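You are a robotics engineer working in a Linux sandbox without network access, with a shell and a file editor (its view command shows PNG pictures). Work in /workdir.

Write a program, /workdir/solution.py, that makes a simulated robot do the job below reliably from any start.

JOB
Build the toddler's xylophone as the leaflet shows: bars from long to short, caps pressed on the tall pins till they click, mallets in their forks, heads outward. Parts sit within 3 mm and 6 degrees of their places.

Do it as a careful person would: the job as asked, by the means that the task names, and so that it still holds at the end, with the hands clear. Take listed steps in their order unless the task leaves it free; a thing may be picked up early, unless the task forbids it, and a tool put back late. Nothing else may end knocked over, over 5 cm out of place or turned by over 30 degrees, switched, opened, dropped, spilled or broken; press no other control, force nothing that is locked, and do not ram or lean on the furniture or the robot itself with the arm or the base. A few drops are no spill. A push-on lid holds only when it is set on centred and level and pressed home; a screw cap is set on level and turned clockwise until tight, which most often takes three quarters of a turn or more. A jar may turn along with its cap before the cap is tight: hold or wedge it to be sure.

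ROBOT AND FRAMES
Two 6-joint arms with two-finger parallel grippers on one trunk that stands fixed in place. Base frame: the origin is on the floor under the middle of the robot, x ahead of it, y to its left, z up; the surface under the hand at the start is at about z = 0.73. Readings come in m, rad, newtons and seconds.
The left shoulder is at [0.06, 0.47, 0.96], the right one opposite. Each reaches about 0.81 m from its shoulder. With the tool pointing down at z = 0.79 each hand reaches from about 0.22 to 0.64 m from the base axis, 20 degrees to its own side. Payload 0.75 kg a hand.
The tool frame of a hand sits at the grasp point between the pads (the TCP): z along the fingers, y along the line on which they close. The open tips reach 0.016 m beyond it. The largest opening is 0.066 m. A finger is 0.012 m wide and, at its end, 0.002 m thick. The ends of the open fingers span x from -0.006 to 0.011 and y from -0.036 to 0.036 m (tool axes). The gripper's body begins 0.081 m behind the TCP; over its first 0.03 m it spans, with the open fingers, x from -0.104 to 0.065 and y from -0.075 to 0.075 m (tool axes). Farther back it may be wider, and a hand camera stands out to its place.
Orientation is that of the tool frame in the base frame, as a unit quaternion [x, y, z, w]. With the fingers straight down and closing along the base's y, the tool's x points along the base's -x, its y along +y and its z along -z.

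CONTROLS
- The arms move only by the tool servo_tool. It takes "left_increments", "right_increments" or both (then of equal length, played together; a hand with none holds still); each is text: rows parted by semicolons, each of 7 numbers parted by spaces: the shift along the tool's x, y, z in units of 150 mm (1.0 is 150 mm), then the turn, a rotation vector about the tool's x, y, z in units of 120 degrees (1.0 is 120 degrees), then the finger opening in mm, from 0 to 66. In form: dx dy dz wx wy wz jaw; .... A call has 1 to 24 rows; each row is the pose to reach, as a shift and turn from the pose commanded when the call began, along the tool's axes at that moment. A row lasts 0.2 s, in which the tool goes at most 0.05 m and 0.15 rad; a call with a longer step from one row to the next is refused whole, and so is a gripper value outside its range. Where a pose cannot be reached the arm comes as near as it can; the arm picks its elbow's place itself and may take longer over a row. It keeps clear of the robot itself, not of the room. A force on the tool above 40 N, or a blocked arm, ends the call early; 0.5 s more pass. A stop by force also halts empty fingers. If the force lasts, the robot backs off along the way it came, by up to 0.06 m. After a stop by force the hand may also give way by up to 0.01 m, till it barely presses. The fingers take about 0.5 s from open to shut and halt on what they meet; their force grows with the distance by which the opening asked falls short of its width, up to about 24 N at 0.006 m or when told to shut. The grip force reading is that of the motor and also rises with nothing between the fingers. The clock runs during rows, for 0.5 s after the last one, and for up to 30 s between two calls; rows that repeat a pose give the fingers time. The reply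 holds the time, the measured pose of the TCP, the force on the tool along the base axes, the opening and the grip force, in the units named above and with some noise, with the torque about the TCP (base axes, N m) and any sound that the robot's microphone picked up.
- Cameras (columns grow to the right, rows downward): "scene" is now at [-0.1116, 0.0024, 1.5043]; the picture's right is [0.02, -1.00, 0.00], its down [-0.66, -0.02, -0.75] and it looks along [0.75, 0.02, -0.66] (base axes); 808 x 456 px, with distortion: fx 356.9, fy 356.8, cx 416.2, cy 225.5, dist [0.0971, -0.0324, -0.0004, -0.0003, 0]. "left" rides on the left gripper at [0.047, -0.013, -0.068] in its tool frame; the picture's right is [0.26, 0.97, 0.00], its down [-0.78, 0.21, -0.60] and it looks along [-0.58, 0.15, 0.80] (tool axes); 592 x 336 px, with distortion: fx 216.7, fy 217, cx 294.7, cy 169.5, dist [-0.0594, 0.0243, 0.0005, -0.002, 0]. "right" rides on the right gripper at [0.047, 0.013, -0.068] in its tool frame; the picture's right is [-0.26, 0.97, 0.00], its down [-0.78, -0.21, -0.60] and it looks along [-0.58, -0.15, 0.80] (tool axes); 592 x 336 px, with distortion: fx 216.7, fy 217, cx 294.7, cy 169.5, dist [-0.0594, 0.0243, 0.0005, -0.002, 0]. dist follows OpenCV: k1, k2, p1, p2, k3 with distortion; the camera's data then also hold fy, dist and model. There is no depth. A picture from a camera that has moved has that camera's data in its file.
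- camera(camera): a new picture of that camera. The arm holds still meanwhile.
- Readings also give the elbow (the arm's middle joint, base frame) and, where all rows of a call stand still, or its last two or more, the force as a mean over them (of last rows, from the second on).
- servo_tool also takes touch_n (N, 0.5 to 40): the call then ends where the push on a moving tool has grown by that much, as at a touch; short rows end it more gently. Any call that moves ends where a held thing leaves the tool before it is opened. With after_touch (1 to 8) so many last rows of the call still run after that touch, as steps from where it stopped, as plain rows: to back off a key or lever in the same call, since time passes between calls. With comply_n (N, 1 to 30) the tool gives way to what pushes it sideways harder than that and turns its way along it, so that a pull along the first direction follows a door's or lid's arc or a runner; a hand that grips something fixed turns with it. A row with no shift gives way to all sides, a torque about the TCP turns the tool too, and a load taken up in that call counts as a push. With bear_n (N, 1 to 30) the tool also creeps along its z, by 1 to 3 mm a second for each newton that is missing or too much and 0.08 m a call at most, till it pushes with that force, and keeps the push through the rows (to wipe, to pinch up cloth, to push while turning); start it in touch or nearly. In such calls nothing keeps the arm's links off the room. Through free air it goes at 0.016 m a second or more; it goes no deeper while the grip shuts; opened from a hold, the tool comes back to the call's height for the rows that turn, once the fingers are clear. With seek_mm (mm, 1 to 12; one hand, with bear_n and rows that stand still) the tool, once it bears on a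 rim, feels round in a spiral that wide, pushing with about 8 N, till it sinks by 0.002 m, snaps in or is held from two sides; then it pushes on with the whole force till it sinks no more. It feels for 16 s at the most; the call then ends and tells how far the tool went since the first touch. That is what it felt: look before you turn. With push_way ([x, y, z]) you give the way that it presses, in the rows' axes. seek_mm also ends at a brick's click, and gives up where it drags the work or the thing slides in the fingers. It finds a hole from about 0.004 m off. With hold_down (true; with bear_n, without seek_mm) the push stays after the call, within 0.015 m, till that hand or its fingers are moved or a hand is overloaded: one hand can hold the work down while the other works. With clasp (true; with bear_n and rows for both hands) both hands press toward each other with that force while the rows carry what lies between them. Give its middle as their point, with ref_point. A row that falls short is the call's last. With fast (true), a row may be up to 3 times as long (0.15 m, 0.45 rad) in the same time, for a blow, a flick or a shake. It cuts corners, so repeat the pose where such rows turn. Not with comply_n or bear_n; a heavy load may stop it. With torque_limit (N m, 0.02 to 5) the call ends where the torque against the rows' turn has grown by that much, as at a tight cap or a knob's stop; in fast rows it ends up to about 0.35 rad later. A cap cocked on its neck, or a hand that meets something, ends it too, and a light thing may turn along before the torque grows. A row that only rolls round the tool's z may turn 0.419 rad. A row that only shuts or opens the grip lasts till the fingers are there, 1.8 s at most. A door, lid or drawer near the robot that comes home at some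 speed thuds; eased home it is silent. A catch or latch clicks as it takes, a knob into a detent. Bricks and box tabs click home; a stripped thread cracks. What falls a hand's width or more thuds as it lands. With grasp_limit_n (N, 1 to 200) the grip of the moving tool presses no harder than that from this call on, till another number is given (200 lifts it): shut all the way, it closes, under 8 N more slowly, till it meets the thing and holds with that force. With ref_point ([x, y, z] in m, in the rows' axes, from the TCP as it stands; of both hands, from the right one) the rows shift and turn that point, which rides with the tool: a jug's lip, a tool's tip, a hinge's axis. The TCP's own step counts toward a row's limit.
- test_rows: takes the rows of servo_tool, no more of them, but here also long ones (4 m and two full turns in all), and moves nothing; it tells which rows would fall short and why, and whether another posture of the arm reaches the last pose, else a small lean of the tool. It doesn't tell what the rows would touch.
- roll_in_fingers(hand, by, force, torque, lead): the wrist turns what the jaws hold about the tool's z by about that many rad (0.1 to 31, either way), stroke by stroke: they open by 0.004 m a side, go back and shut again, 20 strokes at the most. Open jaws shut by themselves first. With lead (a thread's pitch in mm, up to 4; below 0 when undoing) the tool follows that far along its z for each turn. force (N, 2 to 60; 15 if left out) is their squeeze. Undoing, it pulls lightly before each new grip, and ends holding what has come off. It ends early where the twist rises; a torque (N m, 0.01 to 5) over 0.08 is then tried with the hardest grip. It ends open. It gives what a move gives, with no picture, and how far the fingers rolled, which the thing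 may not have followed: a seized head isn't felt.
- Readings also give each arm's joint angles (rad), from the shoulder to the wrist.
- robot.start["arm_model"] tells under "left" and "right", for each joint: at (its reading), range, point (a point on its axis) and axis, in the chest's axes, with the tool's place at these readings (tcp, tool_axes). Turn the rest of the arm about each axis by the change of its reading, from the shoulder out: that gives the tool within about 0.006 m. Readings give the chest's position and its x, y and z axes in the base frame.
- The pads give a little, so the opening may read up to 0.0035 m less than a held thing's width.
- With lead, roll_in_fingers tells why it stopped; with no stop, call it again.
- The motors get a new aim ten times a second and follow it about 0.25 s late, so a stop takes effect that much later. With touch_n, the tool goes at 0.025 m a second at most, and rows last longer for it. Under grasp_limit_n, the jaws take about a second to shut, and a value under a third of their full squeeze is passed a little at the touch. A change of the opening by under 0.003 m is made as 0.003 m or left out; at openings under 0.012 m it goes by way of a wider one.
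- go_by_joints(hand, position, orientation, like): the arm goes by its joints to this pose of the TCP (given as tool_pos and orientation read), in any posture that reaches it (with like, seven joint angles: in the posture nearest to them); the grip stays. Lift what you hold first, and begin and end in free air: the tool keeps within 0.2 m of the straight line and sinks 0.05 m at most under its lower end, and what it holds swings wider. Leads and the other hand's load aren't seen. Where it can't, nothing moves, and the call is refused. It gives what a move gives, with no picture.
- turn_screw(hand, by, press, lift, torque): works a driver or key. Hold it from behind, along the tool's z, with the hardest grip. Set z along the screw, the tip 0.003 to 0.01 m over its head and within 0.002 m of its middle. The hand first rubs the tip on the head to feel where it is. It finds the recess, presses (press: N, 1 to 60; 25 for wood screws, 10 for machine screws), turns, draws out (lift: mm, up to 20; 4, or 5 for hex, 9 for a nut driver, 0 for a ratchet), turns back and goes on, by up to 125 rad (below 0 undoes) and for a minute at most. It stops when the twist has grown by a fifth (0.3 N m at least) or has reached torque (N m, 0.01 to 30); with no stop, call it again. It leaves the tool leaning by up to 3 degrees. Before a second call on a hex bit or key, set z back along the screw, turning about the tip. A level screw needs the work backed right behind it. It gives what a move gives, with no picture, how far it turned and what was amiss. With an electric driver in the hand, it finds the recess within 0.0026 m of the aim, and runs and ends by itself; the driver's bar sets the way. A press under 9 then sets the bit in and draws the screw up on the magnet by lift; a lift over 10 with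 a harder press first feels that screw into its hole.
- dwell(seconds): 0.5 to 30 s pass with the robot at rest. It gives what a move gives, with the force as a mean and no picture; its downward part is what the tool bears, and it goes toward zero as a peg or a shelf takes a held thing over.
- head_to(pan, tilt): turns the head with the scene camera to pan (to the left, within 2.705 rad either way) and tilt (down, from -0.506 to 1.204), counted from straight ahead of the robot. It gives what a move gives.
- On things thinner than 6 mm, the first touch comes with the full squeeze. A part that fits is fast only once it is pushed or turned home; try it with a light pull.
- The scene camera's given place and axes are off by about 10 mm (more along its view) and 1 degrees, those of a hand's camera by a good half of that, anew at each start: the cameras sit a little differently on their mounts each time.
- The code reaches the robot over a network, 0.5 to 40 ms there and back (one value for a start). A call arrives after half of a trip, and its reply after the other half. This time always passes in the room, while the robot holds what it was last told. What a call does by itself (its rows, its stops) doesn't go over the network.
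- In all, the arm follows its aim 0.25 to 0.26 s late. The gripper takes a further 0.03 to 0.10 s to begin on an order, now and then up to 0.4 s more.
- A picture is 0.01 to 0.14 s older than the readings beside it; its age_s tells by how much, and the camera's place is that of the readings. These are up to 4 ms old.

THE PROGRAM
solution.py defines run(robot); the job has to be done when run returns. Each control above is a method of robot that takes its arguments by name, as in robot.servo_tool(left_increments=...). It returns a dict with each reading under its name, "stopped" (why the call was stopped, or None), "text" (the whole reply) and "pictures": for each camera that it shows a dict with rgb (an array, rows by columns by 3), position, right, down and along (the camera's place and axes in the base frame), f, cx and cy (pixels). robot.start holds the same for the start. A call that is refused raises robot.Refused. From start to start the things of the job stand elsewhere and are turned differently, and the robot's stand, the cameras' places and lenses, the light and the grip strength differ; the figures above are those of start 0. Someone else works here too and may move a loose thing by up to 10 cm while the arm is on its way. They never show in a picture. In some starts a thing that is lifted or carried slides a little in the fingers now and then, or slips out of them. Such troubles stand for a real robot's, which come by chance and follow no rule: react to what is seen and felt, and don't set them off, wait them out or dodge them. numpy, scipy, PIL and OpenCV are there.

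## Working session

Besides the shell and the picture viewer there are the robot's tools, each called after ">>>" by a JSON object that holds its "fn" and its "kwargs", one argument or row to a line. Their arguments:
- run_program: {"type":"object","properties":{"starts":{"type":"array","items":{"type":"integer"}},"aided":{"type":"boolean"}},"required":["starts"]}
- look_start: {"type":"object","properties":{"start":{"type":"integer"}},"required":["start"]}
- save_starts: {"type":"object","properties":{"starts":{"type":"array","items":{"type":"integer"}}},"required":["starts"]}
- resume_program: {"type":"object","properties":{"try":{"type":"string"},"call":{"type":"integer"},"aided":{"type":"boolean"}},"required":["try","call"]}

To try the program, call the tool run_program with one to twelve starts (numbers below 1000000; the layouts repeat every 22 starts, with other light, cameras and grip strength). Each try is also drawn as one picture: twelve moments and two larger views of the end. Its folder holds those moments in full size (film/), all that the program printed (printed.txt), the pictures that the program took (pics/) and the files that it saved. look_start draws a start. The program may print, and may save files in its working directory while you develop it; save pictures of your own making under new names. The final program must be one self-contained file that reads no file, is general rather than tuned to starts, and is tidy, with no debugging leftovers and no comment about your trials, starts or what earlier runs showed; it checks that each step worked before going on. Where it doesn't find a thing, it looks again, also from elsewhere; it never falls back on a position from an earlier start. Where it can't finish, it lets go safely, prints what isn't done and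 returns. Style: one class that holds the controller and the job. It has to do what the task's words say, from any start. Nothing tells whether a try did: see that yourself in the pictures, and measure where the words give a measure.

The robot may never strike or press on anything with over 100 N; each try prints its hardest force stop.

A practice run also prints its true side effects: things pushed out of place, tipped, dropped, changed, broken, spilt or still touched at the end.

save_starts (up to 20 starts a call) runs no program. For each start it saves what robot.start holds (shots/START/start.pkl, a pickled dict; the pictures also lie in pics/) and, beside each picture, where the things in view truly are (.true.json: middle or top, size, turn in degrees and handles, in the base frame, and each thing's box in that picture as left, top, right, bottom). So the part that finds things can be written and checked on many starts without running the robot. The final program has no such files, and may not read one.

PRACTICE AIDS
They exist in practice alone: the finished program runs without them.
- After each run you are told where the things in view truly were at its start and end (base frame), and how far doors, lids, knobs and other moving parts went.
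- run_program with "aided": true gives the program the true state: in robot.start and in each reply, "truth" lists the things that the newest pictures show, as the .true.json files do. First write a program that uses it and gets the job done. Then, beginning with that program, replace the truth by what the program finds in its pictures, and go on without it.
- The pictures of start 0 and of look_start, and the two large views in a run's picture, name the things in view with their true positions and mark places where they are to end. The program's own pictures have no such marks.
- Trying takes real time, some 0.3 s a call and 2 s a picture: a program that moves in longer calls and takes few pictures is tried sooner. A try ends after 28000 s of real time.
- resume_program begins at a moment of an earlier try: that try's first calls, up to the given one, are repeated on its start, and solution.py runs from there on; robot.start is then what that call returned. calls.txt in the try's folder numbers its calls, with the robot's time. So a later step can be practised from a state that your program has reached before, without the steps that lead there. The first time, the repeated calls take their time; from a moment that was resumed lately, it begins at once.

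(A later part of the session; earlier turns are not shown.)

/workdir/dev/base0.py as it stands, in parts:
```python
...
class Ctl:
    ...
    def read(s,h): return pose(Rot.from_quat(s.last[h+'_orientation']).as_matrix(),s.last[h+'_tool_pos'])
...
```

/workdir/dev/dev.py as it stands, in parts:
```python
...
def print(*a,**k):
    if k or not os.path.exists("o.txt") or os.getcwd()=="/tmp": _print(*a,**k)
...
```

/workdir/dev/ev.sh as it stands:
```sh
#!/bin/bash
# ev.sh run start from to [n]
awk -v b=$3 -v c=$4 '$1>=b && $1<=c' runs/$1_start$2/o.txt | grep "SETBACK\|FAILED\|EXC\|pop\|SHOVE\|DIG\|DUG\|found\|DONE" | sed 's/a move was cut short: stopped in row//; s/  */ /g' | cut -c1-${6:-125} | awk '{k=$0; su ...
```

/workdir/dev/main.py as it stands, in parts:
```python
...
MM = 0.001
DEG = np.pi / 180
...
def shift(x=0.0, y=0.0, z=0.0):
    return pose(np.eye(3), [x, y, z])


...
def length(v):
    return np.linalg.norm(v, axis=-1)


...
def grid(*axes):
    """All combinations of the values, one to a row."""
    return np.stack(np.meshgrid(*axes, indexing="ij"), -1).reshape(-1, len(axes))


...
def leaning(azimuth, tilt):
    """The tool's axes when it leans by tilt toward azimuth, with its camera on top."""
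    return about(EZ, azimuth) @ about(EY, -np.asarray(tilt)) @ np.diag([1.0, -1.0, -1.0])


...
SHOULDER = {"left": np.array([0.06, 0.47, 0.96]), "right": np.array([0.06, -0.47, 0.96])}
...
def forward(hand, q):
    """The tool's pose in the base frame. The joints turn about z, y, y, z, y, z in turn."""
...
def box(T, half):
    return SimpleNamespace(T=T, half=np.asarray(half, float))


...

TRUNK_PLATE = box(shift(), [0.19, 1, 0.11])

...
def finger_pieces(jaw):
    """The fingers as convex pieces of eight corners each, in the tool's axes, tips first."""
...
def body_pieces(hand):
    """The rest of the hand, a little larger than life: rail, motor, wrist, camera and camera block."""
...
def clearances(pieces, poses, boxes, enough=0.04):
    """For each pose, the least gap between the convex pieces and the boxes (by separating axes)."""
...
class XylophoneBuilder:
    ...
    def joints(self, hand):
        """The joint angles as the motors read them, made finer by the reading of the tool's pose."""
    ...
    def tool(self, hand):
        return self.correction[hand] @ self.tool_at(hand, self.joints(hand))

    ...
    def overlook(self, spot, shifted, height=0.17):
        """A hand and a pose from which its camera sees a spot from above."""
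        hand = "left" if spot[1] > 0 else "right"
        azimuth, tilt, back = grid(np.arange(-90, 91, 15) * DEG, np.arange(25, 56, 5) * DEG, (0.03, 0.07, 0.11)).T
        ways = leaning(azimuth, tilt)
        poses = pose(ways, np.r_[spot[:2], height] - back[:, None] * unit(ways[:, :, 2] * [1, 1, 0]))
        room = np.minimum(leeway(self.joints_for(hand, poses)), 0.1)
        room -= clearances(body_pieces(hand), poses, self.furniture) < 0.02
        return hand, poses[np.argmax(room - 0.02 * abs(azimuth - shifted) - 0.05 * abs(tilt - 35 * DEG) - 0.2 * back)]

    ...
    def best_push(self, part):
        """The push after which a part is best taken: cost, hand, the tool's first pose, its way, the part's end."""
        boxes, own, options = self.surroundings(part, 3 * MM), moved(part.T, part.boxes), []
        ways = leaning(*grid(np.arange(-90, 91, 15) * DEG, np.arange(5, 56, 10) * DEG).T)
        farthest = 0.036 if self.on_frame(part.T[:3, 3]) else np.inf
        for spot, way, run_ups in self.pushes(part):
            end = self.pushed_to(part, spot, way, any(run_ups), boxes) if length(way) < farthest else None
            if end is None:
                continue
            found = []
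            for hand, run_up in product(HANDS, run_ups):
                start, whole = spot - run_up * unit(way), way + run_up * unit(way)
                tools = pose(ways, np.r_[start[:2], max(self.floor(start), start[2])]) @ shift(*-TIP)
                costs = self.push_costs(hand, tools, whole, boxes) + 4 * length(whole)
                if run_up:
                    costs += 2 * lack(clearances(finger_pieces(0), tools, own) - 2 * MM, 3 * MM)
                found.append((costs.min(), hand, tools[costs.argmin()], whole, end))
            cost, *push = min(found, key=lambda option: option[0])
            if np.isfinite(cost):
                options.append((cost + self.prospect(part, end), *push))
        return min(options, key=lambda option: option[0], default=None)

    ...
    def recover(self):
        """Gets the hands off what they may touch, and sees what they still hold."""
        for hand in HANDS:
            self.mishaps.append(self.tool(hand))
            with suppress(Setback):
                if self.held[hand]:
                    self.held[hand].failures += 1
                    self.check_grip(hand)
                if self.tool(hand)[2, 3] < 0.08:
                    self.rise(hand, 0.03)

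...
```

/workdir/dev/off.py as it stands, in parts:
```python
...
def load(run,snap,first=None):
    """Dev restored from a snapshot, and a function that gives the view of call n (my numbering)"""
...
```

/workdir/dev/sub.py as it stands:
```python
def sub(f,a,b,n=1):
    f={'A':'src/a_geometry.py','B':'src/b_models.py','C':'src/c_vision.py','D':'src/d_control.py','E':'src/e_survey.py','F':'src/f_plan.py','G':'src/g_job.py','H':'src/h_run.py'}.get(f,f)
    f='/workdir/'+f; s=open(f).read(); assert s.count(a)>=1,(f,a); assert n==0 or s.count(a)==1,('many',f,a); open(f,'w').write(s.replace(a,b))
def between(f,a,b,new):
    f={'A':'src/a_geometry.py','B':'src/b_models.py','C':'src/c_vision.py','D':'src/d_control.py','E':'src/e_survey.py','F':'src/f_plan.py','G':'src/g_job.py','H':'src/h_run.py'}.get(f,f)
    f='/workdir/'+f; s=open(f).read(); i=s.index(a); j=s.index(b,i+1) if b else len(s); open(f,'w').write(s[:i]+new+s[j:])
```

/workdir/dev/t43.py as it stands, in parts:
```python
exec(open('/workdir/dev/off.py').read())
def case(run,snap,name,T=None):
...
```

```bash
cd /workdir; cut -c1-420 runs/035_start104/o.txt
```

```text
81 142 top 0.100 0.07 left hand would fall short: row 10, 11, 12, 13, 14, 15, 16, 17, 18, 19, 20, 21, 22, 23, 24 (row 10: the arm would meet the robot's body; short by 0.004 m and 0.0 rad; no clear posture reaches the last pose from here)
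81 142 top 0.150 0.07 left hand would fall short: row 10, 11, 12, 13, 14, 15, 16, 17, 18, 19, 20, 21, 22, 23, 24 (row 10: the arm would meet the robot's body; short by 0.004 m and 0.0 rad; no clear posture reaches the last pose from here)
81 142 top 0.170 0.07 left hand would fall short: row 10, 11, 12, 13, 14, 15, 16, 17, 18, 19, 20, 21, 22, 23, 24 (row 10: the arm would meet the robot's body; short by 0.004 m and 0.0 rad; no clear posture reaches the last pose from here)
81 142 top 0.185 0.07 left hand would fall short: row 15, 16, 17, 18, 19, 20, 21, 22, 23, 24 (row 15: the arm would meet the robot's body; short by 0.008 m and 0.0 rad; no clear posture reaches the last pose from here; it does with the tool turned by [0.0, 0.524, 0.0] rad about the base axes)
81 142 top 0.200 0.07 left hand would fall short: row 22, 23, 24 (row 22: the arm would meet the robot's body; short by 0.007 m and 0.0 rad; no clear posture reaches the last pose from here; it does with the tool turned by [-0.192, 0.192, 0.0] rad about the base axes)
81 142 top 0.150 -0.10 left hand would fall short: row 10, 11, 12, 13, 14, 15, 16, 17, 18, 19, 20, 21, 22, 23, 24 (row 10: the arm would meet the robot's body; short by 0.004 m and 0.0 rad; no clear posture reaches the last pose from here)
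81 142 top 0.150 0.20 left hand would fall short: row 10, 11, 12, 13, 14, 15, 16, 17, 18, 19, 20, 21, 22, 23, 24 (row 10: the arm would meet the robot's body; short by 0.004 m and 0.0 rad; no clear posture reaches the last pose from here)
81 142 front z 0.735 left hand would fall short: row 20, 21, 22, 23, 24 (row 20: the arm would meet the robot's body; short by 0.006 m and 0.0 rad; no clear posture reaches the last pose from here; it does with the tool turned by [-0.262, 0.454, 0.0] rad about the base axes)
81 142 front z 0.760 left hand would fall short: row 17, 18, 19, 20, 21, 22, 23, 24 (row 17: the arm would meet the robot's body; short by 0.007 m and 0.0 rad; no clear posture reaches the last pose from here)
81 142 front z 0.780 left hand would fall short: row 16, 17, 18, 19, 20, 21, 22, 23, 24 (row 16: the arm would meet the robot's body; short by 0.006 m and 0.0 rad; no clear posture reaches the last pose from here)
81 142 front z 0.800 left hand would fall short: row 16, 17, 18, 19, 20, 21, 22, 23, 24 (row 16: the arm would meet the robot's body; short by 0.006 m and 0.0 rad; no clear posture reaches the last pose from here)
81 142 front z 0.815 left hand would fall short: row 16, 17, 18, 19, 20, 21, 22, 23, 24 (row 16: the arm would meet the robot's body; short by 0.006 m and 0.0 rad; no clear posture reaches the last pose from here)
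81 142 front z 0.830 left hand would fall short: row 16, 17, 18, 19, 20, 21, 22, 23, 24 (row 16: the arm would meet the robot's body; short by 0.004 m and 0.0 rad; no clear posture reaches the last pose from here)
81 142 front y 0.00 left hand would fall short: row 16, 17, 18, 19, 20, 21, 22, 23, 24 (row 16: the arm would meet the robot's body; short by 0.007 m and 0.0 rad; no clear posture reaches the last pose from here)
81 142 front y 0.20 left hand would fall short: row 16, 17, 18, 19, 20, 21, 22, 23, 24 (row 16: the arm would meet the robot's body; short by 0.008 m and 0.0 rad; no clear posture reaches the last pose from here)
81 142 front y 0.30 left hand would fall short: row 16, 17, 18, 19, 20, 21, 22, 23, 24 (row 16: the arm would meet the robot's body; short by 0.008 m and 0.0 rad; no clear posture reaches the last pose from here)
81 142 low az -90 tilt 0 jaw 33 left hand would fall short: row 8, 9, 10, 11, 12, 13, 14, 15, 16, 17, 18, 19, 20, 21, 22, 23, 24 (row 8: the arm would meet the robot's body; short by 0.006 m and 0.0 rad; no clear posture reaches the last pose from here)
81 142 low az -90 tilt 30 jaw 33 left hand would fall short: row 8, 9, 10, 11, 12, 13, 14, 15, 16, 17, 18, 19, 20, 21, 22, 23, 24 (row 8: the arm would meet the robot's body; short by 0.006 m and 0.0 rad; no clear posture reaches the last pose from here)
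81 142 low az -90 tilt 45 jaw 33 left hand would fall short: row 8, 9, 10, 11, 12, 13, 14, 15, 16, 17, 18, 19, 20, 21, 22, 23, 24 (row 8: the arm would meet the robot's body; short by 0.006 m and 0.0 rad; no clear posture reaches the last pose from here)
81 142 low az -110 tilt 30 jaw 33 left hand would fall short: row 11, 12, 13, 14, 15, 16, 17, 18, 19, 20, 21, 22, 23, 24 (row 11: the arm would meet the robot's body; short by 0.007 m and 0.0 rad; no clear posture reaches the last pose from here)
81 142 low az -130 tilt 30 jaw 0 left hand would fall short: row 15, 16, 17, 18, 19, 20, 21, 22, 23, 24 (row 15: the arm would meet the robot's body; short by 0.003 m and 0.0 rad; no clear posture reaches the last pose from here)
81 142 low az -130 tilt 45 jaw 0 left hand would fall short: row 18, 19, 20, 21, 22, 23, 24 (row 18: the arm would meet the robot's body; short by 0.006 m and 0.0 rad; no clear posture reaches the last pose from here; it does with the tool turned by [-0.122, 0.436, -0.262] rad about the base axes)
81 142 low az -160 tilt 30 jaw 0 left hand would fall short: row 22, 23, 24 (row 22: the arm would meet the robot's body; short by 0.003 m and 0.0 rad; no clear posture reaches the last pose from here)
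81 142 low az 90 tilt 30 jaw 33 left hand would fall short: row 8, 9, 10, 11, 12, 13, 14, 15, 16, 17, 18, 19, 20, 21, 22, 23, 24 (row 8: the arm would meet the robot's body; short by 0.006 m and 0.0 rad; no clear posture reaches the last pose from here)
81 142 real 5 s, in calls 2 s
```

```bash
cd /workdir; python3 - <<'E'
import sys; sys.path.insert(0,'/workdir/dev')
from sub import *
sub('B','TRUNK_PLATE = box(shift(), [0.19, 1, 0.11])','TRUNK_PLATE = box(shift(z=0.065), [0.19, 1, 0.045])')
sub('E','''        azimuth, tilt, back = grid(np.arange(-90, 91, 15) * DEG, np.arange(25, 56, 5) * DEG, (0.03, 0.07, 0.11)).T
''','''        azimuth, tilt, back = grid(np.arange(-165, 166, 15) * DEG, np.arange(25, 56, 5) * DEG, (0.03, 0.07, 0.11)).T
''')
sub('E','''        room -= clearances(body_pieces(hand), poses, self.furniture) < 0.02
''','''        room -= clearances(np.concatenate([finger_pieces(66 * MM), body_pieces(hand)]), poses, self.furniture) < 0.02
''')
sub('F','''        ways = leaning(*grid(np.arange(-90, 91, 15) * DEG, np.arange(5, 56, 10) * DEG).T)
''','''        ways = leaning(*grid(np.arange(-165, 181, 15) * DEG, np.arange(5, 56, 10) * DEG).T)
''')
sub('H','if self.tool(hand)[2, 3] < 0.08:','if self.tool(hand)[2, 3] < 0.14:')
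E
cat dev/t43.py | head -40; grep -n TRUNK src/*.py
```

```text
exec(open('/workdir/dev/off.py').read())
def case(run,snap,name,T=None):
    s,view=load('runs/'+run,'runs/%s/s/%s.pkl'%(run,snap)); s.note=lambda*a:None; s.mishaps=[]
    place=[p for p in s.places if not p.done][0]
    part=[p for p in s.parts if p.name==name and p.seat is None][0]
    if T is not None: part.T=T
    elif name=='mallet': part=min([p for p in s.parts if p.name==name and p.T is not None],key=lambda p:length(p.T[:3,3]-[.618,-.208,.013]))
    for k in range(4):
        t=time.time(); r,g=s.way_from(part,place); _print(run,show(part.T),'route',r and ('%.1f'%r.cost,r.hand,r.final,apply(g,PAD)*1000),'%.1fs'%(time.time()-t))
        if r and r.cost<AWKWARD+3*k: break
        t=time.time(); p=s.best_push(part); _print('   push',p and ('%.1f'%p[0],p[1],pose_text(p[2]),p[3]*1000,show(p[4])),'%.1fs'%(time.time()-t))
        if not p: break
        part.T=p[4]
tw=lambda *x:from_twist(np.r_[np.array(x[:3])*MM,np.radians(x[3:])])
if __name__=='__main__':
    case('025_start55','setback_112','orange bar',tw(534.5,142.9,39.5,0.1,-0.2,2.9))
    case('025_start62','setback_103','orange bar')
    case('025_start64','setback_101','orange bar',tw(546.3,90.8,39.8,-2.8,-0.2,0.5))
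    f=sorted(glob.glob('runs/025_start56/s/setback*'),key=lambda f:int(f.split('_')[-1][:-4])); f=[x for x in f if int(x.split('_')[-1][:-4])>815][0]
    case('025_start56',f.split('/')[-1][:-4],'mallet')
src/b_models.py:38:TRUNK_PLATE = box(shift(z=0.065), [0.19, 1, 0.045])
src/d_control.py:43:        self.furniture = [TRUNK_PLATE, leaflet_box(self.mat)]
src/e_survey.py:47:        self.furniture = [TRUNK_PLATE, leaflet_box(self.mat)]
```

```bash
cd /workdir; dev/ev.sh 033 98 160 200 | cut -c1-200; grep -n '  frame' runs/033_start98/o.txt | awk '{print $1,$2,$7,$8,$9,$10}' | awk 'NR%6==0' | head -60
```

```text
160 275 DONE the yellow bar
171 297 SETBACK 1 (right hand): the force on the tool passed its limit at 40 N (the readings are from after the stop); the co
175 303 SETBACK the green bar isn't as it was
178 308 SHOVE green bar right [ 367.6 -245.7 -3.2 -0.2 -0.3 90. ] [ 362.7 -279.2 16.8] az -45 tilt 25 xz 0.42 way [-26.1 -14.
189 329 found green bar [ 343.1 -260.2 -3.6 0. -0. 89.3] 0.99 68
6:39 57 [541. -17.6 2. ]
12:39 57 [518.9 -39. -0.6] corr
18:39 57 [519. -37. -0.4] corr
24:39 57 [518.9 -39. -0.6] corr
30:39 57 [519.9 -38.2 -0.5] corr
72:89 165 [519.4 -37.5 -0.5] corr
94:126 228 [519.2 -37.3 -0.4] corr
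115:160 275 [518.9 -37.7 -0.4] corr
147:220 387 [519.4 -38.5 -0.3] corr
169:255 448 [519.7 -38.7 -0.3] corr
202:319 564 [519.7 -38.4 -0.2] corr
230:374 658 [519.6 -38.3 -0.3] corr
258:400 693 [520. -38.4 -0.3] corr
288:445 770 [519.9 -38.8 -0.4] corr
308:486 844 [520.3 -38.8 -0.2] corr
326:516 897 [520.3 -38.9 -0.2] corr
345:555 978 [519. -38.6 0. ]
373:598 1049 [513. -35.8 2. ]
406:660 1158 [513.3 -35.7 1.9] corr
435:706 1226 [513.3 -35.7 1.9] corr
475:744 1288 [513.4 -35.5 1.9] corr
505:803 1400 [512.8 -35.6 1.9] corr
520:820 1425 [512.5 -35.9 2. ]
```

```bash
cd /workdir; awk '$1>=160 && $1<=200' runs/033_start98/o.txt | cut -c1-220; echo; awk '$1>=520 && $1<=600' runs/033_start98/o.txt | cut -c1-200; python3 - <<'E'
import pickle
L=pickle.load(open('/workdir/runs/033_start98/log.pkl','rb'))
for n in range(164,174):
    c,k,r,cmd,t=L[n-1]
    if 'right_tool_pos' in r: print(n,c,r['right_tool_pos'],r['right_contact_force'],r['right_grip_width'],r.get('stopped'))
E
```

```text
160 275   frame 160 0.83 268 [518.9 -37.7  -0.4] corr [ 0.1 -0.1 -0.2] sd [0.  0.1 0.1]
160 275   verify yellow bar [0.2 0.6 0.3 0.2 0.2 0. ] 1.00 133
160 275 DONE the yellow bar
160 275 route green bar right final cost 0.68 [ 371.4 -262.9   13.6] az 74 tilt 41 xz 0.56 lee 0.34
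163 283   check green bar [ 374.2 -245.5    3.9  -16.2  -13.7   96.8] d [ 1.7  0.9 -0.1] 0.96 149
169 294   check green bar [ 374.2 -245.5    3.6  -16.4  -13.8   96.6] d [-0.1 -0.  -0.4] 0.99 151
171 297 STOPPED servo_tool stopped in row 1 (right hand): the force on the tool passed its limit at 40 N (the readings are from after the stop); the commanded pose is now the measured one []
171 297 SETBACK a move was cut short: stopped in row 1 (right hand): the force on the tool passed its limit at 40 N (the readings are from after the stop); the commanded pose is now the measured one
172 299 route green bar right final cost 0.85 [ 368.8 -229.6   12.5] az -60 tilt 42 xz 0.58 lee 0.46
175 303   check green bar [ 370.5 -246.5   -3.2   -0.    -0.    90. ] d [-3.7 -1.  -6.8] 0.75 98
175 303 SETBACK the green bar isn't as it was
178 308   check green bar [ 367.6 -245.7   -3.2   -0.2   -0.3   90. ] d [-2.9  0.8  0. ] 0.91 129
178 308 SHOVE green bar right [ 367.6 -245.7   -3.2   -0.2   -0.3   90. ] [ 362.7 -279.2   16.8] az -45 tilt 25 xz 0.42 way [-26.1 -14.8   0. ] end [ 341.5 -260.5   -3.5    0.     0.    90. ]
180 313   check green bar [ 367.3 -246.6   -3.7   -0.2   -0.3   90.1] d [-0.2 -0.8 -0.5] 0.96 55
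189 329   frame 189 0.96 514 [519.6 -37.5  -0.3] corr [-1.   0.6  0.2] sd [0.1 0.1 0.1]
189 329 found green bar [ 343.1 -260.2   -3.6    0.    -0.    89.3] 0.99 68
189 329 route green bar right final cost 0.98 [ 342.9 -276.2    6.7] az 89 tilt 35 xz 0.57 lee 0.33
191 335   check green bar [ 345.6 -259.4   -2.7    0.2    0.2   89.7] d [2.5 0.8 0.8] 0.99 131
195 341   check green bar [ 345.4 -259.5   -3.1    0.3    0.1   89.6] d [-0.2 -0.1 -0.4] 0.93 128
197 344   gripped w 22.7 short -0.3 [-0.   0.   0.6]
198 346 route green bar right final cost 0.65 [537.4 -15.6  49.1] az -0 tilt 35 xz 0.57 lee 0.11

523 911   held d [ 0.2  0.  -0.5] [-0.  -0.1 -0. ] 1.00 26
523 911   frame 523 0.91 304 [520.2 -38.9  -0.2] corr [ 0.1 -0.  -0. ] sd [0.  0.1 0.1]
523 911   lined [-2.  -0.  10.4] 0.3
530 925   held d [ 0.3 -0.1 -0.4] [-0.  -0.1 -0. ] 0.92 24
530 925   frame 530 0.90 280 [520.3 -39.   -0.2] corr [-0.1  0.2  0.1] sd [0.  0.1 0.1]
530 925   lined [-1.4  1.5  6.9] 1.1
537 939   held d [ 0.3  0.  -0.7] [-0.  -0.8 -0. ] 0.85 23
537 939   frame 537 0.89 288 [520.3 -39.   -0.2] corr [ 0.  -0.  -0.1] sd [0.  0.1 0.1]
537 939   lined [0.3 1.6 9.8] 1.1
537 939 SETBACK the cap can't be lined up
538 941 route cap left final cost 0.88 [586.4  36.6  63.8] az -60 tilt 30 xz 0.50 lee 0.09
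541 950   held d [ 0.1 -0.3 -0.1] [ 0.1 -0.4  0.1] 0.78 21
541 950   frame 541 0.82 209 [520.2 -39.1  -0.2] corr [-0.   0.2 -0.6] sd [0.1 0.  0.1]
548 964   held d [-4.5  2.3 -0.7] [-0.1  1.1 -0.1] 0.79 22
548 964   frame 548 0.84 238 [520.2 -39.1  -0.2] corr [ 0.1 -0.1  0.5] sd [0.1 0.1 0.1]
548 964   lined [-4.   4.7  6. ] 0.7
555 978   held d [ 3.1 -0.8  1.1] [ 0.1 -0.3  0. ] 1.00 25
555 978   frame 555 0.85 222 [519.  -38.6   0. ] corr [ 2.1 -1.  -0.3] sd [0.1 0.1 0.1]
555 978   lined [ 2.3 -2.6  7.4] 0.7
562 992   held d [-0.  -0.1 -0.1] [-0.   0.1 -0. ] 1.00 25
562 992   frame 562 0.85 225 [513.1 -35.8   1.8] corr [ 0.2 -0.2 -0.2] sd [0.1 0.1 0.1]
562 992   lined [ 3.8 -3.4  7.1] 0.7
565 997   held d [-0.  0. -0.] [-0.  -0.3 -0. ] 1.00 25
565 997   frame 565 0.82 223 [513.1 -35.8   2. ] corr [ 0.1 -0.1 -0.4] sd [0.1 0.1 0.1]
565 997   lined [-0.  -0.5  9.1] 0.5
566 999 entered [-0.7 -0.2  2.8]
568 1001 press 12 [3.0, -1.1, 13.8] 2.083261296928207
569 1002 KEY heard snap
569 1002 press 18 [6.4, -4.8, 16.5] 2.872830361869194
573 1006   frame 573 0.88 269 [513.  -35.9   1.9] corr [ 0.   0.  -0.2] sd [0.1 0.1 0.1]
573 1006   verify cap [0.  0.2 0.3] 1.00 42
573 1006 DONE the yellow bar's cap
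573 1006 route cap right final cost 0.06 [ 473.1 -293.3   17.5] az -45 tilt 25 xz 0.42 lee 0.47
577 1014   check cap [ 482.3 -299.2    7.    -0.    -0.    -0. ] d [2.7 0.7 0. ] 1.00 58
582 1023   check cap [ 482.1 -299.1    7.7   -0.2   -0.    -0. ] d [-0.2  0.1  0.7] 1.00 58
584 1026   gripped w 14.4 short -0.6 [0.  0.  0.7]
585 1027 route cap right final cost 0.22 [ 578.4 -107.6   62.8] az 62 tilt 25 xz 0.42 lee 0.27
588 1035   held d [-0.1  0.2  0.8] [0.1 1.5 0. ] 0.82 28
588 1035   frame 588 0.85 193 [513.2 -35.7   2. ] corr [-0.1 -0.2 -0. ] sd [0.1 0.1 0.1]
591 1040   held d [ 0.3  0.2 -1. ] [0.  0.6 0. ] 0.79 27
591 1040   frame 591 0.84 158 [513.2 -35.8   2. ] corr [-0.1  0.1  0.2] sd [0.1 0.1 0.1]
591 1040   lined [-0.3  0.1 10.3] 0.6
592 1042 entered [-0.7  0.3  6.4]
594 1044 KEY heard snap
594 1044 press 12 [-1.2, -0.8, 14.6] 1.1548650100561553
598 1049   frame 598 0.86 242 [513.  -35.8   2. ] corr [-0.   0.  -0.2] sd [0.1 0.  0.1]
598 1049   verify cap [0.2 0.  0.4] 1.00 45
598 1049 DONE the blue bar's cap
598 1049 route cap left final cost 4.95 [724.8 249.    7.7] az -0 tilt 45 xz 0.71 lee 0.03
164 servo_tool [0.3796, -0.2609, 0.7836] [-2.0, -1.3, 1.3] 0.0326 None
165 servo_tool [0.3792, -0.2635, 0.7753] [-1.8, 0.2, 1.3] 0.0326 None
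166 servo_tool [0.3765, -0.265, 0.7724] [-1.5, 0.4, 1.3] 0.0326 None
167 servo_tool [0.3767, -0.2639, 0.7726] [-0.8, -0.9, 1.3] 0.0326 None
168 servo_tool [0.3745, -0.2641, 0.7741] [-0.7, -0.4, 0.2] 0.0326 None
170 servo_tool [0.3747, -0.2658, 0.7513] [-0.8, -0.6, 1.3] 0.0326 None
171 servo_tool [0.3732, -0.2644, 0.7508] [-0.4, 0.0, -1.3] 0.0326 stopped in row 1 (right hand): the force on the tool passed its limit at 40 N (the readings are from after the stop); the commanded pose is now the measured one
172 servo_tool [0.3736, -0.2635, 0.7828] [0.6, 0.3, -2.9] 0.023 None
173 go_by_joints [0.3732, -0.2645, 0.7816] [1.9, -0.2, 0.2] 0.023 None
```

```bash
cd /workdir; awk '$1>=486 && $1<=523' runs/033_start98/o.txt | cut -c1-200; cat dev/off.py; python3 - <<'E'
exec(open('/workdir/dev/main.py').read())
import pickle
np.set_printoptions(linewidth=200,suppress=True,precision=1)
L=pickle.load(open('/workdir/runs/033_start98/log.pkl','rb'))
class S(XylophoneBuilder):
    def __init__(s): pass
s=S()
for n in range(500,566):
    c,k,r,cmd,t=L[n-1]
    if 'left_tool_pos' in r and c!='camera':
        s.reading=r; q=s.joints('left')
        print(n,np.array(r['left_tool_pos'])*1000,r['left_contact_force'],'q',np.round(q,2).tolist(),'lead',(cmd['left']-q)*1000, r['left_grip_width'])
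E
```

```text
486 844   held d [ 0.2 -0.6 -0.2] [-0.  -0.6 -0. ] 0.88 23
486 844   frame 486 0.90 278 [520.3 -38.8  -0.2] corr [ 0.  -0.   0.1] sd [0.  0.1 0.1]
486 844   lined [0.3 3.8 7.9] 1.0
492 855   held d [0.1 0.  0.3] [-0.  -0.4 -0. ] 0.96 25
492 855   frame 492 0.89 294 [520.3 -38.9  -0.2] corr [-0.1  0.   0.1] sd [0.  0.1 0.1]
492 855   lined [ 0.1 -0.1 10.8] 0.6
493 857 entered [ 0.9 -1.   8.5]
495 859   held d [ 0.3 -0.1 -1.2] [0.  0.5 0. ] 0.88 22
495 859   frame 495 0.93 340 [520.3 -38.8  -0.2] corr [ 0. -0. -0.] sd [0.  0.1 0.1]
499 866   held d [-0.2  0.1  1.3] [ 0.  -0.2  0. ] 1.00 26
499 866   frame 499 0.88 283 [520.3 -38.9  -0.2] corr [-0.1  0.  -0.2] sd [0.  0.1 0.1]
499 866   lined [ 0.2 -0.5  8.2] 0.4
500 867 entered [ 0.7 -1.4  8.1]
502 869   held d [ 0.4 -0.3 -1.5] [ 0.  -0.2  0. ] 0.92 24
502 869   frame 502 0.92 324 [520.3 -38.8  -0.2] corr [ 0.1 -0.1  0.1] sd [0.  0.1 0.1]
509 883   held d [-0.   0.   1.1] [-0.   0.3 -0. ] 0.96 25
509 883   frame 509 0.91 293 [520.2 -38.8  -0.2] corr [ 0.1  0.  -0. ] sd [0.  0.1 0.1]
509 883   lined [-0.9 -0.2  8.5] 0.2
516 897   held d [-0.1 -0.1  0.5] [0.  0.6 0. ] 0.92 24
516 897   frame 516 0.88 273 [520.3 -38.9  -0.2] corr [-0.   0.1  0.1] sd [0.  0.1 0.1]
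516 897   lined [-1.5  2.3  5.4] 0.5
523 911   held d [ 0.2  0.  -0.5] [-0.  -0.1 -0. ] 1.00 26
523 911   frame 523 0.91 304 [520.2 -38.9  -0.2] corr [ 0.1 -0.  -0. ] sd [0.  0.1 0.1]
523 911   lined [-2.  -0.  10.4] 0.3
exec(open('/workdir/dev/main.py').read())
exec(open('/workdir/dev/dev.py').read())
import sys,glob,json
sys.path.insert(0,'/workdir/dev'); from sheet import sheet
def replay(run,cls=XylophoneBuilder):
    L=pickle.load(open(run+'/log.pkl','rb')); s=cls(SimpleNamespace(start=L[0][2])); V=[]
    for i,l in enumerate(L):
        if 'left_tool_pos' in l[2]: s.reading=l[2]
        if l[0]=='camera' and l[1]['camera']!='scene':
            s.robot.camera=lambda camera:l[2]; v=s.look(l[1]['camera']); v.n=i+1; V.append(v)
    return s,V
from PIL import Image
def load(run,snap,first=None):
    """Dev restored from a snapshot, and a function that gives the view of call n (my numbering)"""
    L=pickle.load(open(run+'/log.pkl','rb')); snap=os.path.abspath(snap); run=os.path.abspath(run); cwd=os.getcwd(); os.chdir('/tmp')
    s=Dev(SimpleNamespace(start=[x[2] for x in L if 'left_tool_pos' in x[2]][-1])); s.restore(snap); os.chdir(cwd)
    last=int([l for l in open(run+'/o.txt')][-1].split()[0]); n0=last-len(L)
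    cams=[n0+i+1 for i,l in enumerate(L) if l[0]=='camera']
    files=sorted(glob.glob(run+'/pics/*.png'),key=lambda f:int(os.path.basename(f).split('_')[0]))[-len(cams):]
    def view(n):
        l=L[n-n0-1]; f=files[cams.index(n)]; h=l[1]['camera']; assert h in f
        p=json.load(open(f[:-3]+'json')); p['rgb']=np.array(Image.open(f))[...,:3]
        s.reading=[x[2] for x in L[:n-n0] if 'left_tool_pos' in x[2]][-1]; s.robot.camera=lambda camera:{**l[2],'pictures':{h:p}}; s.robot.Refused=ValueError
        v=s.look(h); v.n=n; return v
    s.L=L; s.n0=n0; s.cams=cams
    return s,view
500 [584.8  42.1 809.9] [-1.5, 2.5, 5.3] q [-0.71, 1.27, 0.51, 0.09, 0.89, 2.88] lead [  0.    8.9 -46.6   4.5  22.6   3.7] 0.0147
501 [587.2  40.7 840.7] [4.6, -3.8, -0.1] q [-0.71, 1.22, 0.52, 0.1, 0.9, 2.87] lead [  0.4  67.1 -51.9   1.8   0.6   4.8] 0.0147
503 [582.7  45.2 809.3] [0.5, 0.3, 2.0] q [-0.71, 1.25, 0.56, 0.1, 0.86, 2.87] lead [  0.3 -46.3 -88.7  -5.4  50.2   8.2] 0.0147
504 [581.9  43.  809.5] [-0.2, 0.8, 2.8] q [-0.71, 1.26, 0.54, 0.1, 0.87, 2.87] lead [  1.   15.1 -58.1   8.6  20.    7.3] 0.0147
505 [583.2  44.5 808.4] [0.5, 0.1, 0.8] q [-0.71, 1.26, 0.54, 0.1, 0.87, 2.88] lead [ -1.   15.7 -57.2   2.   21.   -0.7] 0.0147
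506 [582.5  44.7 810.2] [0.2, -0.5, 1.8] q [-0.71, 1.25, 0.55, 0.1, 0.87, 2.86] lead [  1.3  23.2 -66.9  -2.   22.8  11.4] 0.0147
507 [583.8  44.6 809.1] [-2.7, 2.5, 2.5] q [-0.7, 1.26, 0.55, 0.1, 0.87, 2.87] lead [ -1.8  18.4 -64.6   5.3  26.6   1.2] 0.0147
508 [582.5  43.4 809.6] [0.0, 0.8, 4.0] q [-0.71, 1.26, 0.54, 0.1, 0.87, 2.87] lead [  2.4  19.5 -62.4  -1.1  20.9   3.8] 0.0147
510 [582.4  43.9 809.1] [-1.7, 1.7, 2.0] q [-0.71, 1.26, 0.53, 0.1, 0.89, 2.87] lead [  1.5  12.5 -47.4  -0.1   4.9   7.8] 0.0147
511 [584.4  42.4 812.6] [0.3, -0.9, 1.2] q [-0.71, 1.26, 0.51, 0.09, 0.89, 2.88] lead [ -0.6  14.3 -48.    7.1  19.5  -0.5] 0.0147
512 [582.5  44.6 810.1] [2.1, -1.6, 0.9] q [-0.71, 1.26, 0.54, 0.1, 0.88, 2.88] lead [  0.   19.  -69.4   2.6  24.7   0.9] 0.0147
513 [583.6  44.2 811. ] [-0.1, 0.4, 1.3] q [-0.7, 1.26, 0.53, 0.09, 0.89, 2.88] lead [ -1.5  12.9 -54.    7.3  17.8   2.6] 0.0147
514 [581.6  43.7 811.7] [0.2, 0.8, 0.3] q [-0.71, 1.25, 0.55, 0.11, 0.88, 2.86] lead [  3.6  24.2 -75.8  -5.8  30.3  12.6] 0.0147
515 [582.   45.2 807.3] [-3.1, 3.6, 2.4] q [-0.71, 1.27, 0.52, 0.1, 0.9, 2.88] lead [ -1.7   4.8 -47.3   8.4   3.8  -1. ] 0.0147
517 [582.   44.5 810.3] [-2.3, 1.9, 0.8] q [-0.71, 1.27, 0.51, 0.09, 0.91, 2.88] lead [ -0.2   8.4 -38.5   8.5  -3.8   1. ] 0.0147
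518 [584.4  43.  814.4] [-0.1, -0.1, 1.2] q [-0.71, 1.26, 0.51, 0.09, 0.89, 2.88] lead [ -0.5  22.1 -67.1   1.6  32.1  -1.2] 0.0147
519 [583.9  42.6 811.9] [0.4, -1.2, 0.0] q [-0.71, 1.27, 0.49, 0.09, 0.91, 2.88] lead [ -0.7   9.  -50.2   7.1  12.5   0.8] 0.0147
520 [583.3  43.7 811.7] [-0.6, 0.0, 0.8] q [-0.7, 1.27, 0.51, 0.09, 0.9, 2.88] lead [ -1.1  18.8 -64.9   3.8  24.4   1.9] 0.0147
521 [582.4  44.6 811.3] [0.2, 0.7, 1.0] q [-0.71, 1.26, 0.52, 0.09, 0.9, 2.88] lead [ -1.3  21.6 -72.1   4.   25.8  -0.4] 0.0147
522 [581.5  43.1 811.8] [0.5, -1.0, 0.7] q [-0.71, 1.27, 0.51, 0.09, 0.91, 2.87] lead [  1.3  19.2 -66.    3.2  21.3   3.5] 0.0147
524 [581.9  46.7 808.8] [-4.1, 3.5, 3.3] q [-0.7, 1.26, 0.52, 0.09, 0.9, 2.88] lead [ -3.4  24.4 -80.8   2.5  29.4   2.3] 0.0147
525 [579.9  43.2 809.4] [-0.2, 2.3, 2.8] q [-0.71, 1.27, 0.52, 0.1, 0.91, 2.88] lead [  3.6  22.3 -70.9   1.9  22.7   3.1] 0.0147
526 [582.1  45.  806.9] [0.2, 1.3, 1.9] q [-0.71, 1.27, 0.52, 0.1, 0.9, 2.87] lead [ -1.8  20.2 -69.5  -0.6  28.7   5.6] 0.0147
527 [581.4  45.1 808. ] [0.3, 1.4, 1.6] q [-0.7, 1.27, 0.52, 0.09, 0.9, 2.88] lead [ -2.3  25.1 -72.5   9.9  25.8  -2.2] 0.0147
528 [582.1  44.3 807.6] [-0.1, 0.8, 2.4] q [-0.71, 1.27, 0.51, 0.1, 0.91, 2.87] lead [  1.   18.3 -63.7  -4.5  25.2   9.1] 0.0147
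529 [582.2  44.1 807.8] [-1.4, 1.4, 1.8] q [-0.71, 1.28, 0.49, 0.09, 0.92, 2.88] lead [ -1.1  11.9 -47.9   5.6  11.6  -2.7] 0.0147
531 [581.3  41.2 809.7] [-0.3, 0.1, 1.1] q [-0.71, 1.27, 0.51, 0.1, 0.9, 2.87] lead [  5.4  19.  -63.6  -6.   30.6  12.4] 0.0147
532 [581.7  44.3 809.8] [-0.4, 1.2, 0.9] q [-0.7, 1.25, 0.54, 0.09, 0.88, 2.88] lead [ -2.5  29.  -85.2  10.   39.1  -1.2] 0.0147
533 [582.4  44.9 808.2] [-0.5, 1.0, 1.8] q [-0.7, 1.26, 0.53, 0.1, 0.89, 2.87] lead [  1.5  18.5 -72.   -0.1  27.2   6.6] 0.0147
534 [584.3  44.9 809.9] [-0.8, 0.6, 3.5] q [-0.7, 1.27, 0.5, 0.1, 0.91, 2.88] lead [ -0.2  13.1 -47.7   0.4  12.3   0. ] 0.0147
535 [582.1  43.6 809.4] [-1.1, 1.4, 2.4] q [-0.71, 1.27, 0.52, 0.1, 0.89, 2.87] lead [  3.2  21.7 -65.5  -1.8  26.8  12.5] 0.0147
536 [583.8  44.6 810. ] [-1.6, 0.7, 3.1] q [-0.7, 1.27, 0.51, 0.09, 0.9, 2.88] lead [ -2.7  15.6 -52.1   7.1  16.4  -3.3] 0.0147
538 [578.8  47.  834.3] [0.3, 0.0, -2.9] q [-0.71, 1.22, 0.53, 0.09, 0.94, 2.89] lead [  0.4  69.3 -74.3   6.6 -27.3  -6.1] 0.0147
539 [571.1  54.5 838.8] [-1.6, 1.0, 1.0] q [-0.65, 1.18, 0.58, -0.14, 0.97, -0.48] lead [ -55.1   16.9 -117.   227.1   -1.8 3372.6] 0.0147
540 [576.4  52.  806.8] [-4.9, 3.5, 0.6] q [-0.61, 1.28, 0.5, -0.28, 0.98, -2.61] lead [ -29.   -89.9   18.1  146.8   12.1 2124.5] 0.0147
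542 [585.1  46.8 811.4] [0.6, 1.1, 3.4] q [-0.61, 1.28, 0.5, -0.3, 0.92, -2.61] lead [  1.   14.5 -70.2  10.3  73.  -13.4] 0.0147
543 [586.   48.6 808.8] [-1.3, 1.7, 1.6] q [-0.6, 1.28, 0.5, -0.31, 0.92, -2.6] lead [ -4.4  21.  -76.7   9.   31.   -6.1] 0.0147
544 [585.1  48.3 809.8] [3.2, -0.7, 2.6] q [-0.6, 1.28, 0.51, -0.31, 0.92, -2.6] lead [ -2.9  34.8 -92.1   8.6  45.2  -4.7] 0.0147
545 [584.9  48.1 810.1] [1.0, 0.1, 2.7] q [-0.61, 1.28, 0.49, -0.3, 0.93, -2.61] lead [ -2.1  29.5 -75.2  -2.7  30.   -0.2] 0.0147
546 [585.6  48.4 808.6] [0.8, 0.6, 3.2] q [-0.61, 1.29, 0.49, -0.3, 0.93, -2.61] lead [ -4.9  29.6 -76.8   3.1  36.1  -3.4] 0.0147
547 [586.4  47.7 809.3] [2.1, 0.1, 1.7] q [-0.6, 1.3, 0.47, -0.3, 0.95, -2.61] lead [ -7.1  20.7 -53.9   5.9  19.9  -6.3] 0.0147
549 [585.9  43.  812.8] [-3.0, 3.4, 6.0] q [-0.62, 1.33, 0.39, -0.27, 1.01, -2.65] lead [  2.9 -10.9  29.1 -27.6 -40.1  36.3] 0.0144
550 [590.7  47.  811.8] [-0.5, 1.5, 6.3] q [-0.6, 1.34, 0.38, -0.28, 1.01, -2.64] lead [-11.9  36.  -82.8   9.4  35.6 -12.7] 0.0144
551 [587.   45.8 805. ] [-3.8, 2.7, 3.6] q [-0.61, 1.35, 0.38, -0.27, 1.01, -2.64] lead [ -2.2  29.6 -82.9  -0.7  33.8  -4.1] 0.0144
552 [586.8  45.4 805.1] [1.9, -1.4, 2.0] q [-0.61, 1.34, 0.39, -0.27, 1.0, -2.64] lead [ -4.3  35.7 -95.2   4.6  44.7  -5.1] 0.0144
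553 [587.4  44.6 811.3] [-4.4, 4.4, 6.7] q [-0.61, 1.33, 0.39, -0.27, 1.0, -2.65] lead [ -3.9  46.6 -99.3   4.   46.   -2.3] 0.0144
554 [587.   44.2 811. ] [-3.4, 3.6, 6.1] q [-0.61, 1.33, 0.39, -0.28, 1.0, -2.64] lead [  -4.1   47.1 -101.2    9.2   47.5   -8.6] 0.0144
556 [582.6  48.6 810.8] [-1.3, 1.7, 5.1] q [-0.61, 1.28, 0.5, -0.28, 0.94, -2.64] lead [  -4.1   98.3 -204.2   15.   101.8  -12.9] 0.0144
557 [583.6  47.2 807.7] [2.4, -1.8, 1.2] q [-0.61, 1.29, 0.49, -0.28, 0.94, -2.64] lead [ -3.6  20.9 -60.2   6.6  33.6  -3.9] 0.0144
558 [581.6  48.4 810.9] [-4.6, 4.6, 6.2] q [-0.61, 1.28, 0.49, -0.27, 0.95, -2.65] lead [ -2.5  31.6 -67.2  -1.1  22.1   3.9] 0.0144
559 [582.9  46.2 810.6] [1.1, 0.6, 3.2] q [-0.61, 1.28, 0.49, -0.28, 0.94, -2.64] lead [ -2.   22.9 -62.9   6.8  33.2  -5.4] 0.0144
560 [583.2  46.7 810.5] [2.1, -0.2, 3.7] q [-0.61, 1.29, 0.48, -0.29, 0.95, -2.64] lead [ -3.2  20.3 -57.5   7.5  24.3  -3.5] 0.0144
561 [582.1  47.6 810.6] [-2.1, 2.2, 1.9] q [-0.61, 1.28, 0.48, -0.28, 0.95, -2.65] lead [ -0.5  21.2 -59.7  -2.2  19.2   5.3] 0.0144
563 [576.6  50.9 811.8] [-0.2, -0.3, 1.9] q [-0.62, 1.23, 0.59, -0.28, 0.89, -2.65] lead [   3.7   73.7 -167.3   -0.9   84.3   11.7] 0.0144
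564 [578.   50.6 812.5] [0.7, 0.1, 0.8] q [-0.62, 1.24, 0.58, -0.27, 0.9, -2.66] lead [ -1.5  11.9 -45.7   2.7  14.3   2.8] 0.0144
```

```bash
cd /workdir; cat > dev/t50.py <<'E'
exec(open('/workdir/dev/main.py').read())
import pickle,sys
np.set_printoptions(linewidth=200,suppress=True,precision=1)
class S(XylophoneBuilder):
    def __init__(s): pass
s=S()
def leads(run,h):
    L=pickle.load(open(run+'/log.pkl','rb')); out=[]
    for n in range(1,len(L)):
        c,k,r,cmd,t=L[n-1]; cmd=L[n][3]
        if c=='servo_tool' and h+'_increments' in k:
            s.reading=r; q=s.joints(h); Tc,Tq=forward(h,cmd[h]),forward(h,q)
            w=lambda T:T[:3,3]-.2*T[:3,2]-SHOULDER[h]
            out.append((n,q,(cmd[h]-q)*1000,(length(w(Tc))-length(w(Tq)))*1000,r,cmd[h]))
    return out
if __name__=='__main__':
    for n,q,l,dr,r,c in leads(sys.argv[1],sys.argv[2]):
        if int(sys.argv[3])<=n<=int(sys.argv[4]): print(n,np.round(q,2).tolist(),l,'dr %.1f'%dr)
E
python3 dev/t50.py runs/033_start98 left 395 500; awk '$1>=425 && $1<=486' runs/033_start98/o.txt | grep -v '  frame' | cut -c1-200
```

```text
441 [-0.5, 0.61, 1.86, -1.07, 0.67, -1.23] [  6.5   5.9 -33.2  13.6   2.3 -21.8] dr 8.0
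443 [-0.5, 0.53, 1.87, -0.98, 0.71, -1.33] [  5.6 -13.8 -28.5  13.3  10.6 -12.5] dr 6.9
444 [-0.86, 0.79, 1.07, 0.54, 1.0, 2.0] [ -0.1   1.9 -35.2  11.    5.1   9.2] dr 5.4
446 [-0.89, 0.26, 1.93, 0.54, 0.46, 2.28] [ -5.7 -12.7  -7.4  19.6  -3.4 -13.6] dr 1.8
448 [-1.03, 0.61, 1.84, 0.82, 0.64, 1.39] [  9.4   3.2 -31.2  -2.7   5.2  14.9] dr 7.5
450 [-0.99, 0.73, 1.81, 0.94, 0.59, 1.29] [  9.6   1.4 -32.1  -1.1   6.8  11.7] dr 7.6
451 [-0.99, 0.75, 1.8, 0.95, 0.59, 1.28] [  4.4   5.1 -26.1  16.6  -3.9  -5.5] dr 6.2
452 [-0.99, 0.75, 1.79, 0.96, 0.57, 1.27] [  5.9   3.3 -24.4  13.3  -3.1  -5.5] dr 5.7
453 [-0.99, 0.75, 1.78, 0.96, 0.57, 1.27] [  4.6  -0.1 -22.7  12.4  -1.5  -5.6] dr 5.3
455 [-0.99, 0.79, 1.78, 1.0, 0.55, 1.21] [  7.1  -0.6 -24.1  11.4  -0.9   2.9] dr 5.7
456 [-0.99, 0.79, 1.78, 1.02, 0.54, 1.2] [  6.9  -0.5 -24.4  -3.7   7.3  13.4] dr 5.7
457 [-0.99, 0.71, 1.77, 0.92, 0.58, 1.31] [  6.3 -25.9 -18.6  -4.    2.9  20.1] dr 4.3
458 [-0.71, 1.21, 0.6, 0.1, 0.87, 2.87] [   8.9   34.6 -104.7    0.9   33.2   11.5] dr 8.6
460 [-0.7, 1.26, 0.54, 0.1, 0.88, 2.87] [  1.4  14.6 -69.7   2.3  26.3   6.6] dr 5.2
461 [-0.7, 1.27, 0.51, 0.1, 0.91, 2.88] [  0.8  13.2 -59.4   3.5  13.    5.9] dr 4.3
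462 [-0.7, 1.26, 0.51, 0.09, 0.9, 2.88] [  0.1  18.9 -60.    3.8  19.7   5. ] dr 4.3
463 [-0.7, 1.27, 0.48, 0.1, 0.91, 2.88] [  1.2   8.1 -37.4   0.6   7.1   5.7] dr 2.6
464 [-0.7, 1.27, 0.51, 0.09, 0.89, 2.88] [  1.1  13.8 -56.9   3.   23.1   7. ] dr 4.1
466 [-0.7, 1.27, 0.51, 0.09, 0.91, 2.88] [  0.4  10.2 -54.1   3.    9.2   3.7] dr 3.9
467 [-0.7, 1.27, 0.5, 0.09, 0.9, 2.88] [ -0.4  11.1 -48.1   5.   11.5  -2.3] dr 3.5
468 [-0.71, 1.26, 0.52, 0.1, 0.89, 2.87] [  4.5  17.1 -65.3  -4.7  25.3  14. ] dr 4.8
469 [-0.7, 1.27, 0.5, 0.09, 0.91, 2.88] [  0.8  10.6 -49.7   3.8  10.2   4.5] dr 3.6
470 [-0.7, 1.26, 0.53, 0.09, 0.88, 2.88] [ -1.3  22.  -72.8   5.4  28.6   4.1] dr 5.4
471 [-0.7, 1.26, 0.52, 0.09, 0.9, 2.88] [ -0.3  17.8 -64.2   4.9  23.9   5.7] dr 4.7
473 [-0.71, 1.26, 0.52, 0.1, 0.9, 2.88] [  0.8  21.5 -69.   -2.   27.2   5.5] dr 5.0
474 [-0.71, 1.26, 0.52, 0.09, 0.9, 2.88] [  2.   24.1 -74.4   1.5  28.1   3.1] dr 5.4
475 [-0.7, 1.27, 0.51, 0.09, 0.9, 2.88] [ -3.1  22.  -68.7   6.2  28.6   0.5] dr 4.9
476 [-0.7, 1.27, 0.51, 0.09, 0.91, 2.88] [ -2.1  23.1 -67.7   4.3  19.6   2.6] dr 4.9
477 [-0.71, 1.27, 0.51, 0.09, 0.9, 2.88] [  0.3  21.9 -68.7   3.9  30.1   6.3] dr 4.9
478 [-0.71, 1.27, 0.52, 0.1, 0.9, 2.88] [  3.1  23.4 -71.5  -3.6  28.1   9.5] dr 5.1
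480 [-0.71, 1.27, 0.5, 0.09, 0.91, 2.88] [  2.   21.8 -65.5   0.2  23.7   9. ] dr 4.6
481 [-0.7, 1.28, 0.49, 0.09, 0.91, 2.89] [ -1.3  14.7 -54.8   5.   20.6   0.2] dr 3.8
482 [-0.7, 1.27, 0.51, 0.09, 0.91, 2.89] [ -2.8  21.9 -66.4   6.6  26.5  -0.9] dr 4.7
483 [-0.71, 1.26, 0.53, 0.1, 0.9, 2.87] [  0.7  29.4 -86.4  -3.5  34.   10.1] dr 6.3
484 [-0.71, 1.28, 0.5, 0.09, 0.91, 2.88] [  1.8  17.9 -59.1  -0.1  25.5   7.9] dr 4.2
485 [-0.7, 1.27, 0.51, 0.09, 0.91, 2.89] [ -3.1  22.4 -70.2   1.8  29.1   1.2] dr 5.0
487 [-0.71, 1.28, 0.51, 0.1, 0.9, 2.87] [  0.1   6.5 -43.6  -2.1   8.8   7.3] dr 3.2
488 [-0.71, 1.26, 0.53, 0.1, 0.88, 2.87] [  1.9   7.4 -50.   -2.5  15.9   6.7] dr 3.8
489 [-0.71, 1.25, 0.55, 0.1, 0.87, 2.87] [  2.2  17.  -72.9  -1.6  24.5   9.9] dr 5.6
490 [-0.7, 1.26, 0.53, 0.1, 0.88, 2.88] [ -0.7  15.6 -58.7   0.3  20.7   2.9] dr 4.4
491 [-0.7, 1.26, 0.52, 0.09, 0.89, 2.88] [ -0.8  10.5 -47.9   5.5  13.4   0.1] dr 3.5
493 [-0.71, 1.27, 0.52, 0.1, 0.88, 2.88] [ -0.2  16.5 -45.3   4.3  10.7   0.7] dr 3.4
494 [-0.71, 1.22, 0.53, 0.1, 0.89, 2.87] [  0.2 -24.5 -45.9   2.3   7.3   4. ] dr 3.5
496 [-0.71, 1.26, 0.54, 0.1, 0.88, 2.87] [  0.7  20.  -65.6   0.3  24.9   8.9] dr 4.9
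497 [-0.7, 1.26, 0.53, 0.09, 0.88, 2.88] [ -1.5  17.7 -65.3   6.3  28.7   2.2] dr 4.9
498 [-0.71, 1.27, 0.51, 0.09, 0.89, 2.88] [ -0.5   9.5 -45.4   5.3  15.3   3.5] dr 3.3
500 [-0.71, 1.27, 0.51, 0.09, 0.89, 2.88] [  0.   15.5 -43.9   5.5  13.4   2.1] dr 3.2
425 732   held d [ 0.  -0.   0.4] [-0. -1. -0.] 0.84 32
430 742   held d [-0.  -0.  -0.1] [-0.  -0.1 -0. ] 0.83 30
430 742   lined [-0.3 -0.1 11.1] 0.2
431 744 entered [-0.2  0.   4.1]
434 747 KEY heard snap
434 747 press 12 [-0.7, 0.8, 12.7] 2.3459648088033496
438 751   verify cap [0.3 0.1 0.6] 1.00 52
438 751 DONE the teal bar's cap
438 751 route cap left final cost 0.39 [378.5 156.   15.8] az -90 tilt 35 xz 0.57 lee 0.33
442 763   check cap None
442 763 SETBACK the cap isn't as it was
447 772 found cap [373.5 147.7  -2.   -0.   -0.   -0. ] 1.00 51
447 772 route cap left final cost 3.51 [363.2 147.7  10.7] az -0 tilt 30 xz 0.50 lee 0.29
449 774   check cap [372.8 147.7  -2.    0.   -0.1   0. ] d [-0.6  0.   0. ] 1.00 58
454 783   check cap [372.6 147.4  -1.7   0.3   0.1   0. ] d [-0.2 -0.4  0.3] 0.91 49
456 785   gripped w 14.7 short -0.5 [-0.6  0.  -0.2]
457 787 route cap left final cost 0.50 [583.8  32.3  65.5] az -30 tilt 30 xz 0.50 lee 0.12
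459 790   held d [ 0.3 -0.1  0.7] [-0.1  0.6 -0. ] 0.96 26
465 802   held d [ 0.1  0.1 -0.2] [-0.  -0.1 -0. ] 1.00 26
465 802   lined [ 0.2 -0.6 10.6] 0.2
472 816   held d [-0.1 -0.   0.1] [0.  0.1 0. ] 0.96 25
472 816   lined [-0.7  0.8  9.1] 0.2
479 830   held d [ 0.1 -0.  -0.2] [-0.   0.2 -0. ] 1.00 26
479 830   lined [-2.9  0.4  7.7] 0.5
486 844   held d [ 0.2 -0.6 -0.2] [-0.  -0.6 -0. ] 0.88 23
486 844   lined [0.3 3.8 7.9] 1.0
```

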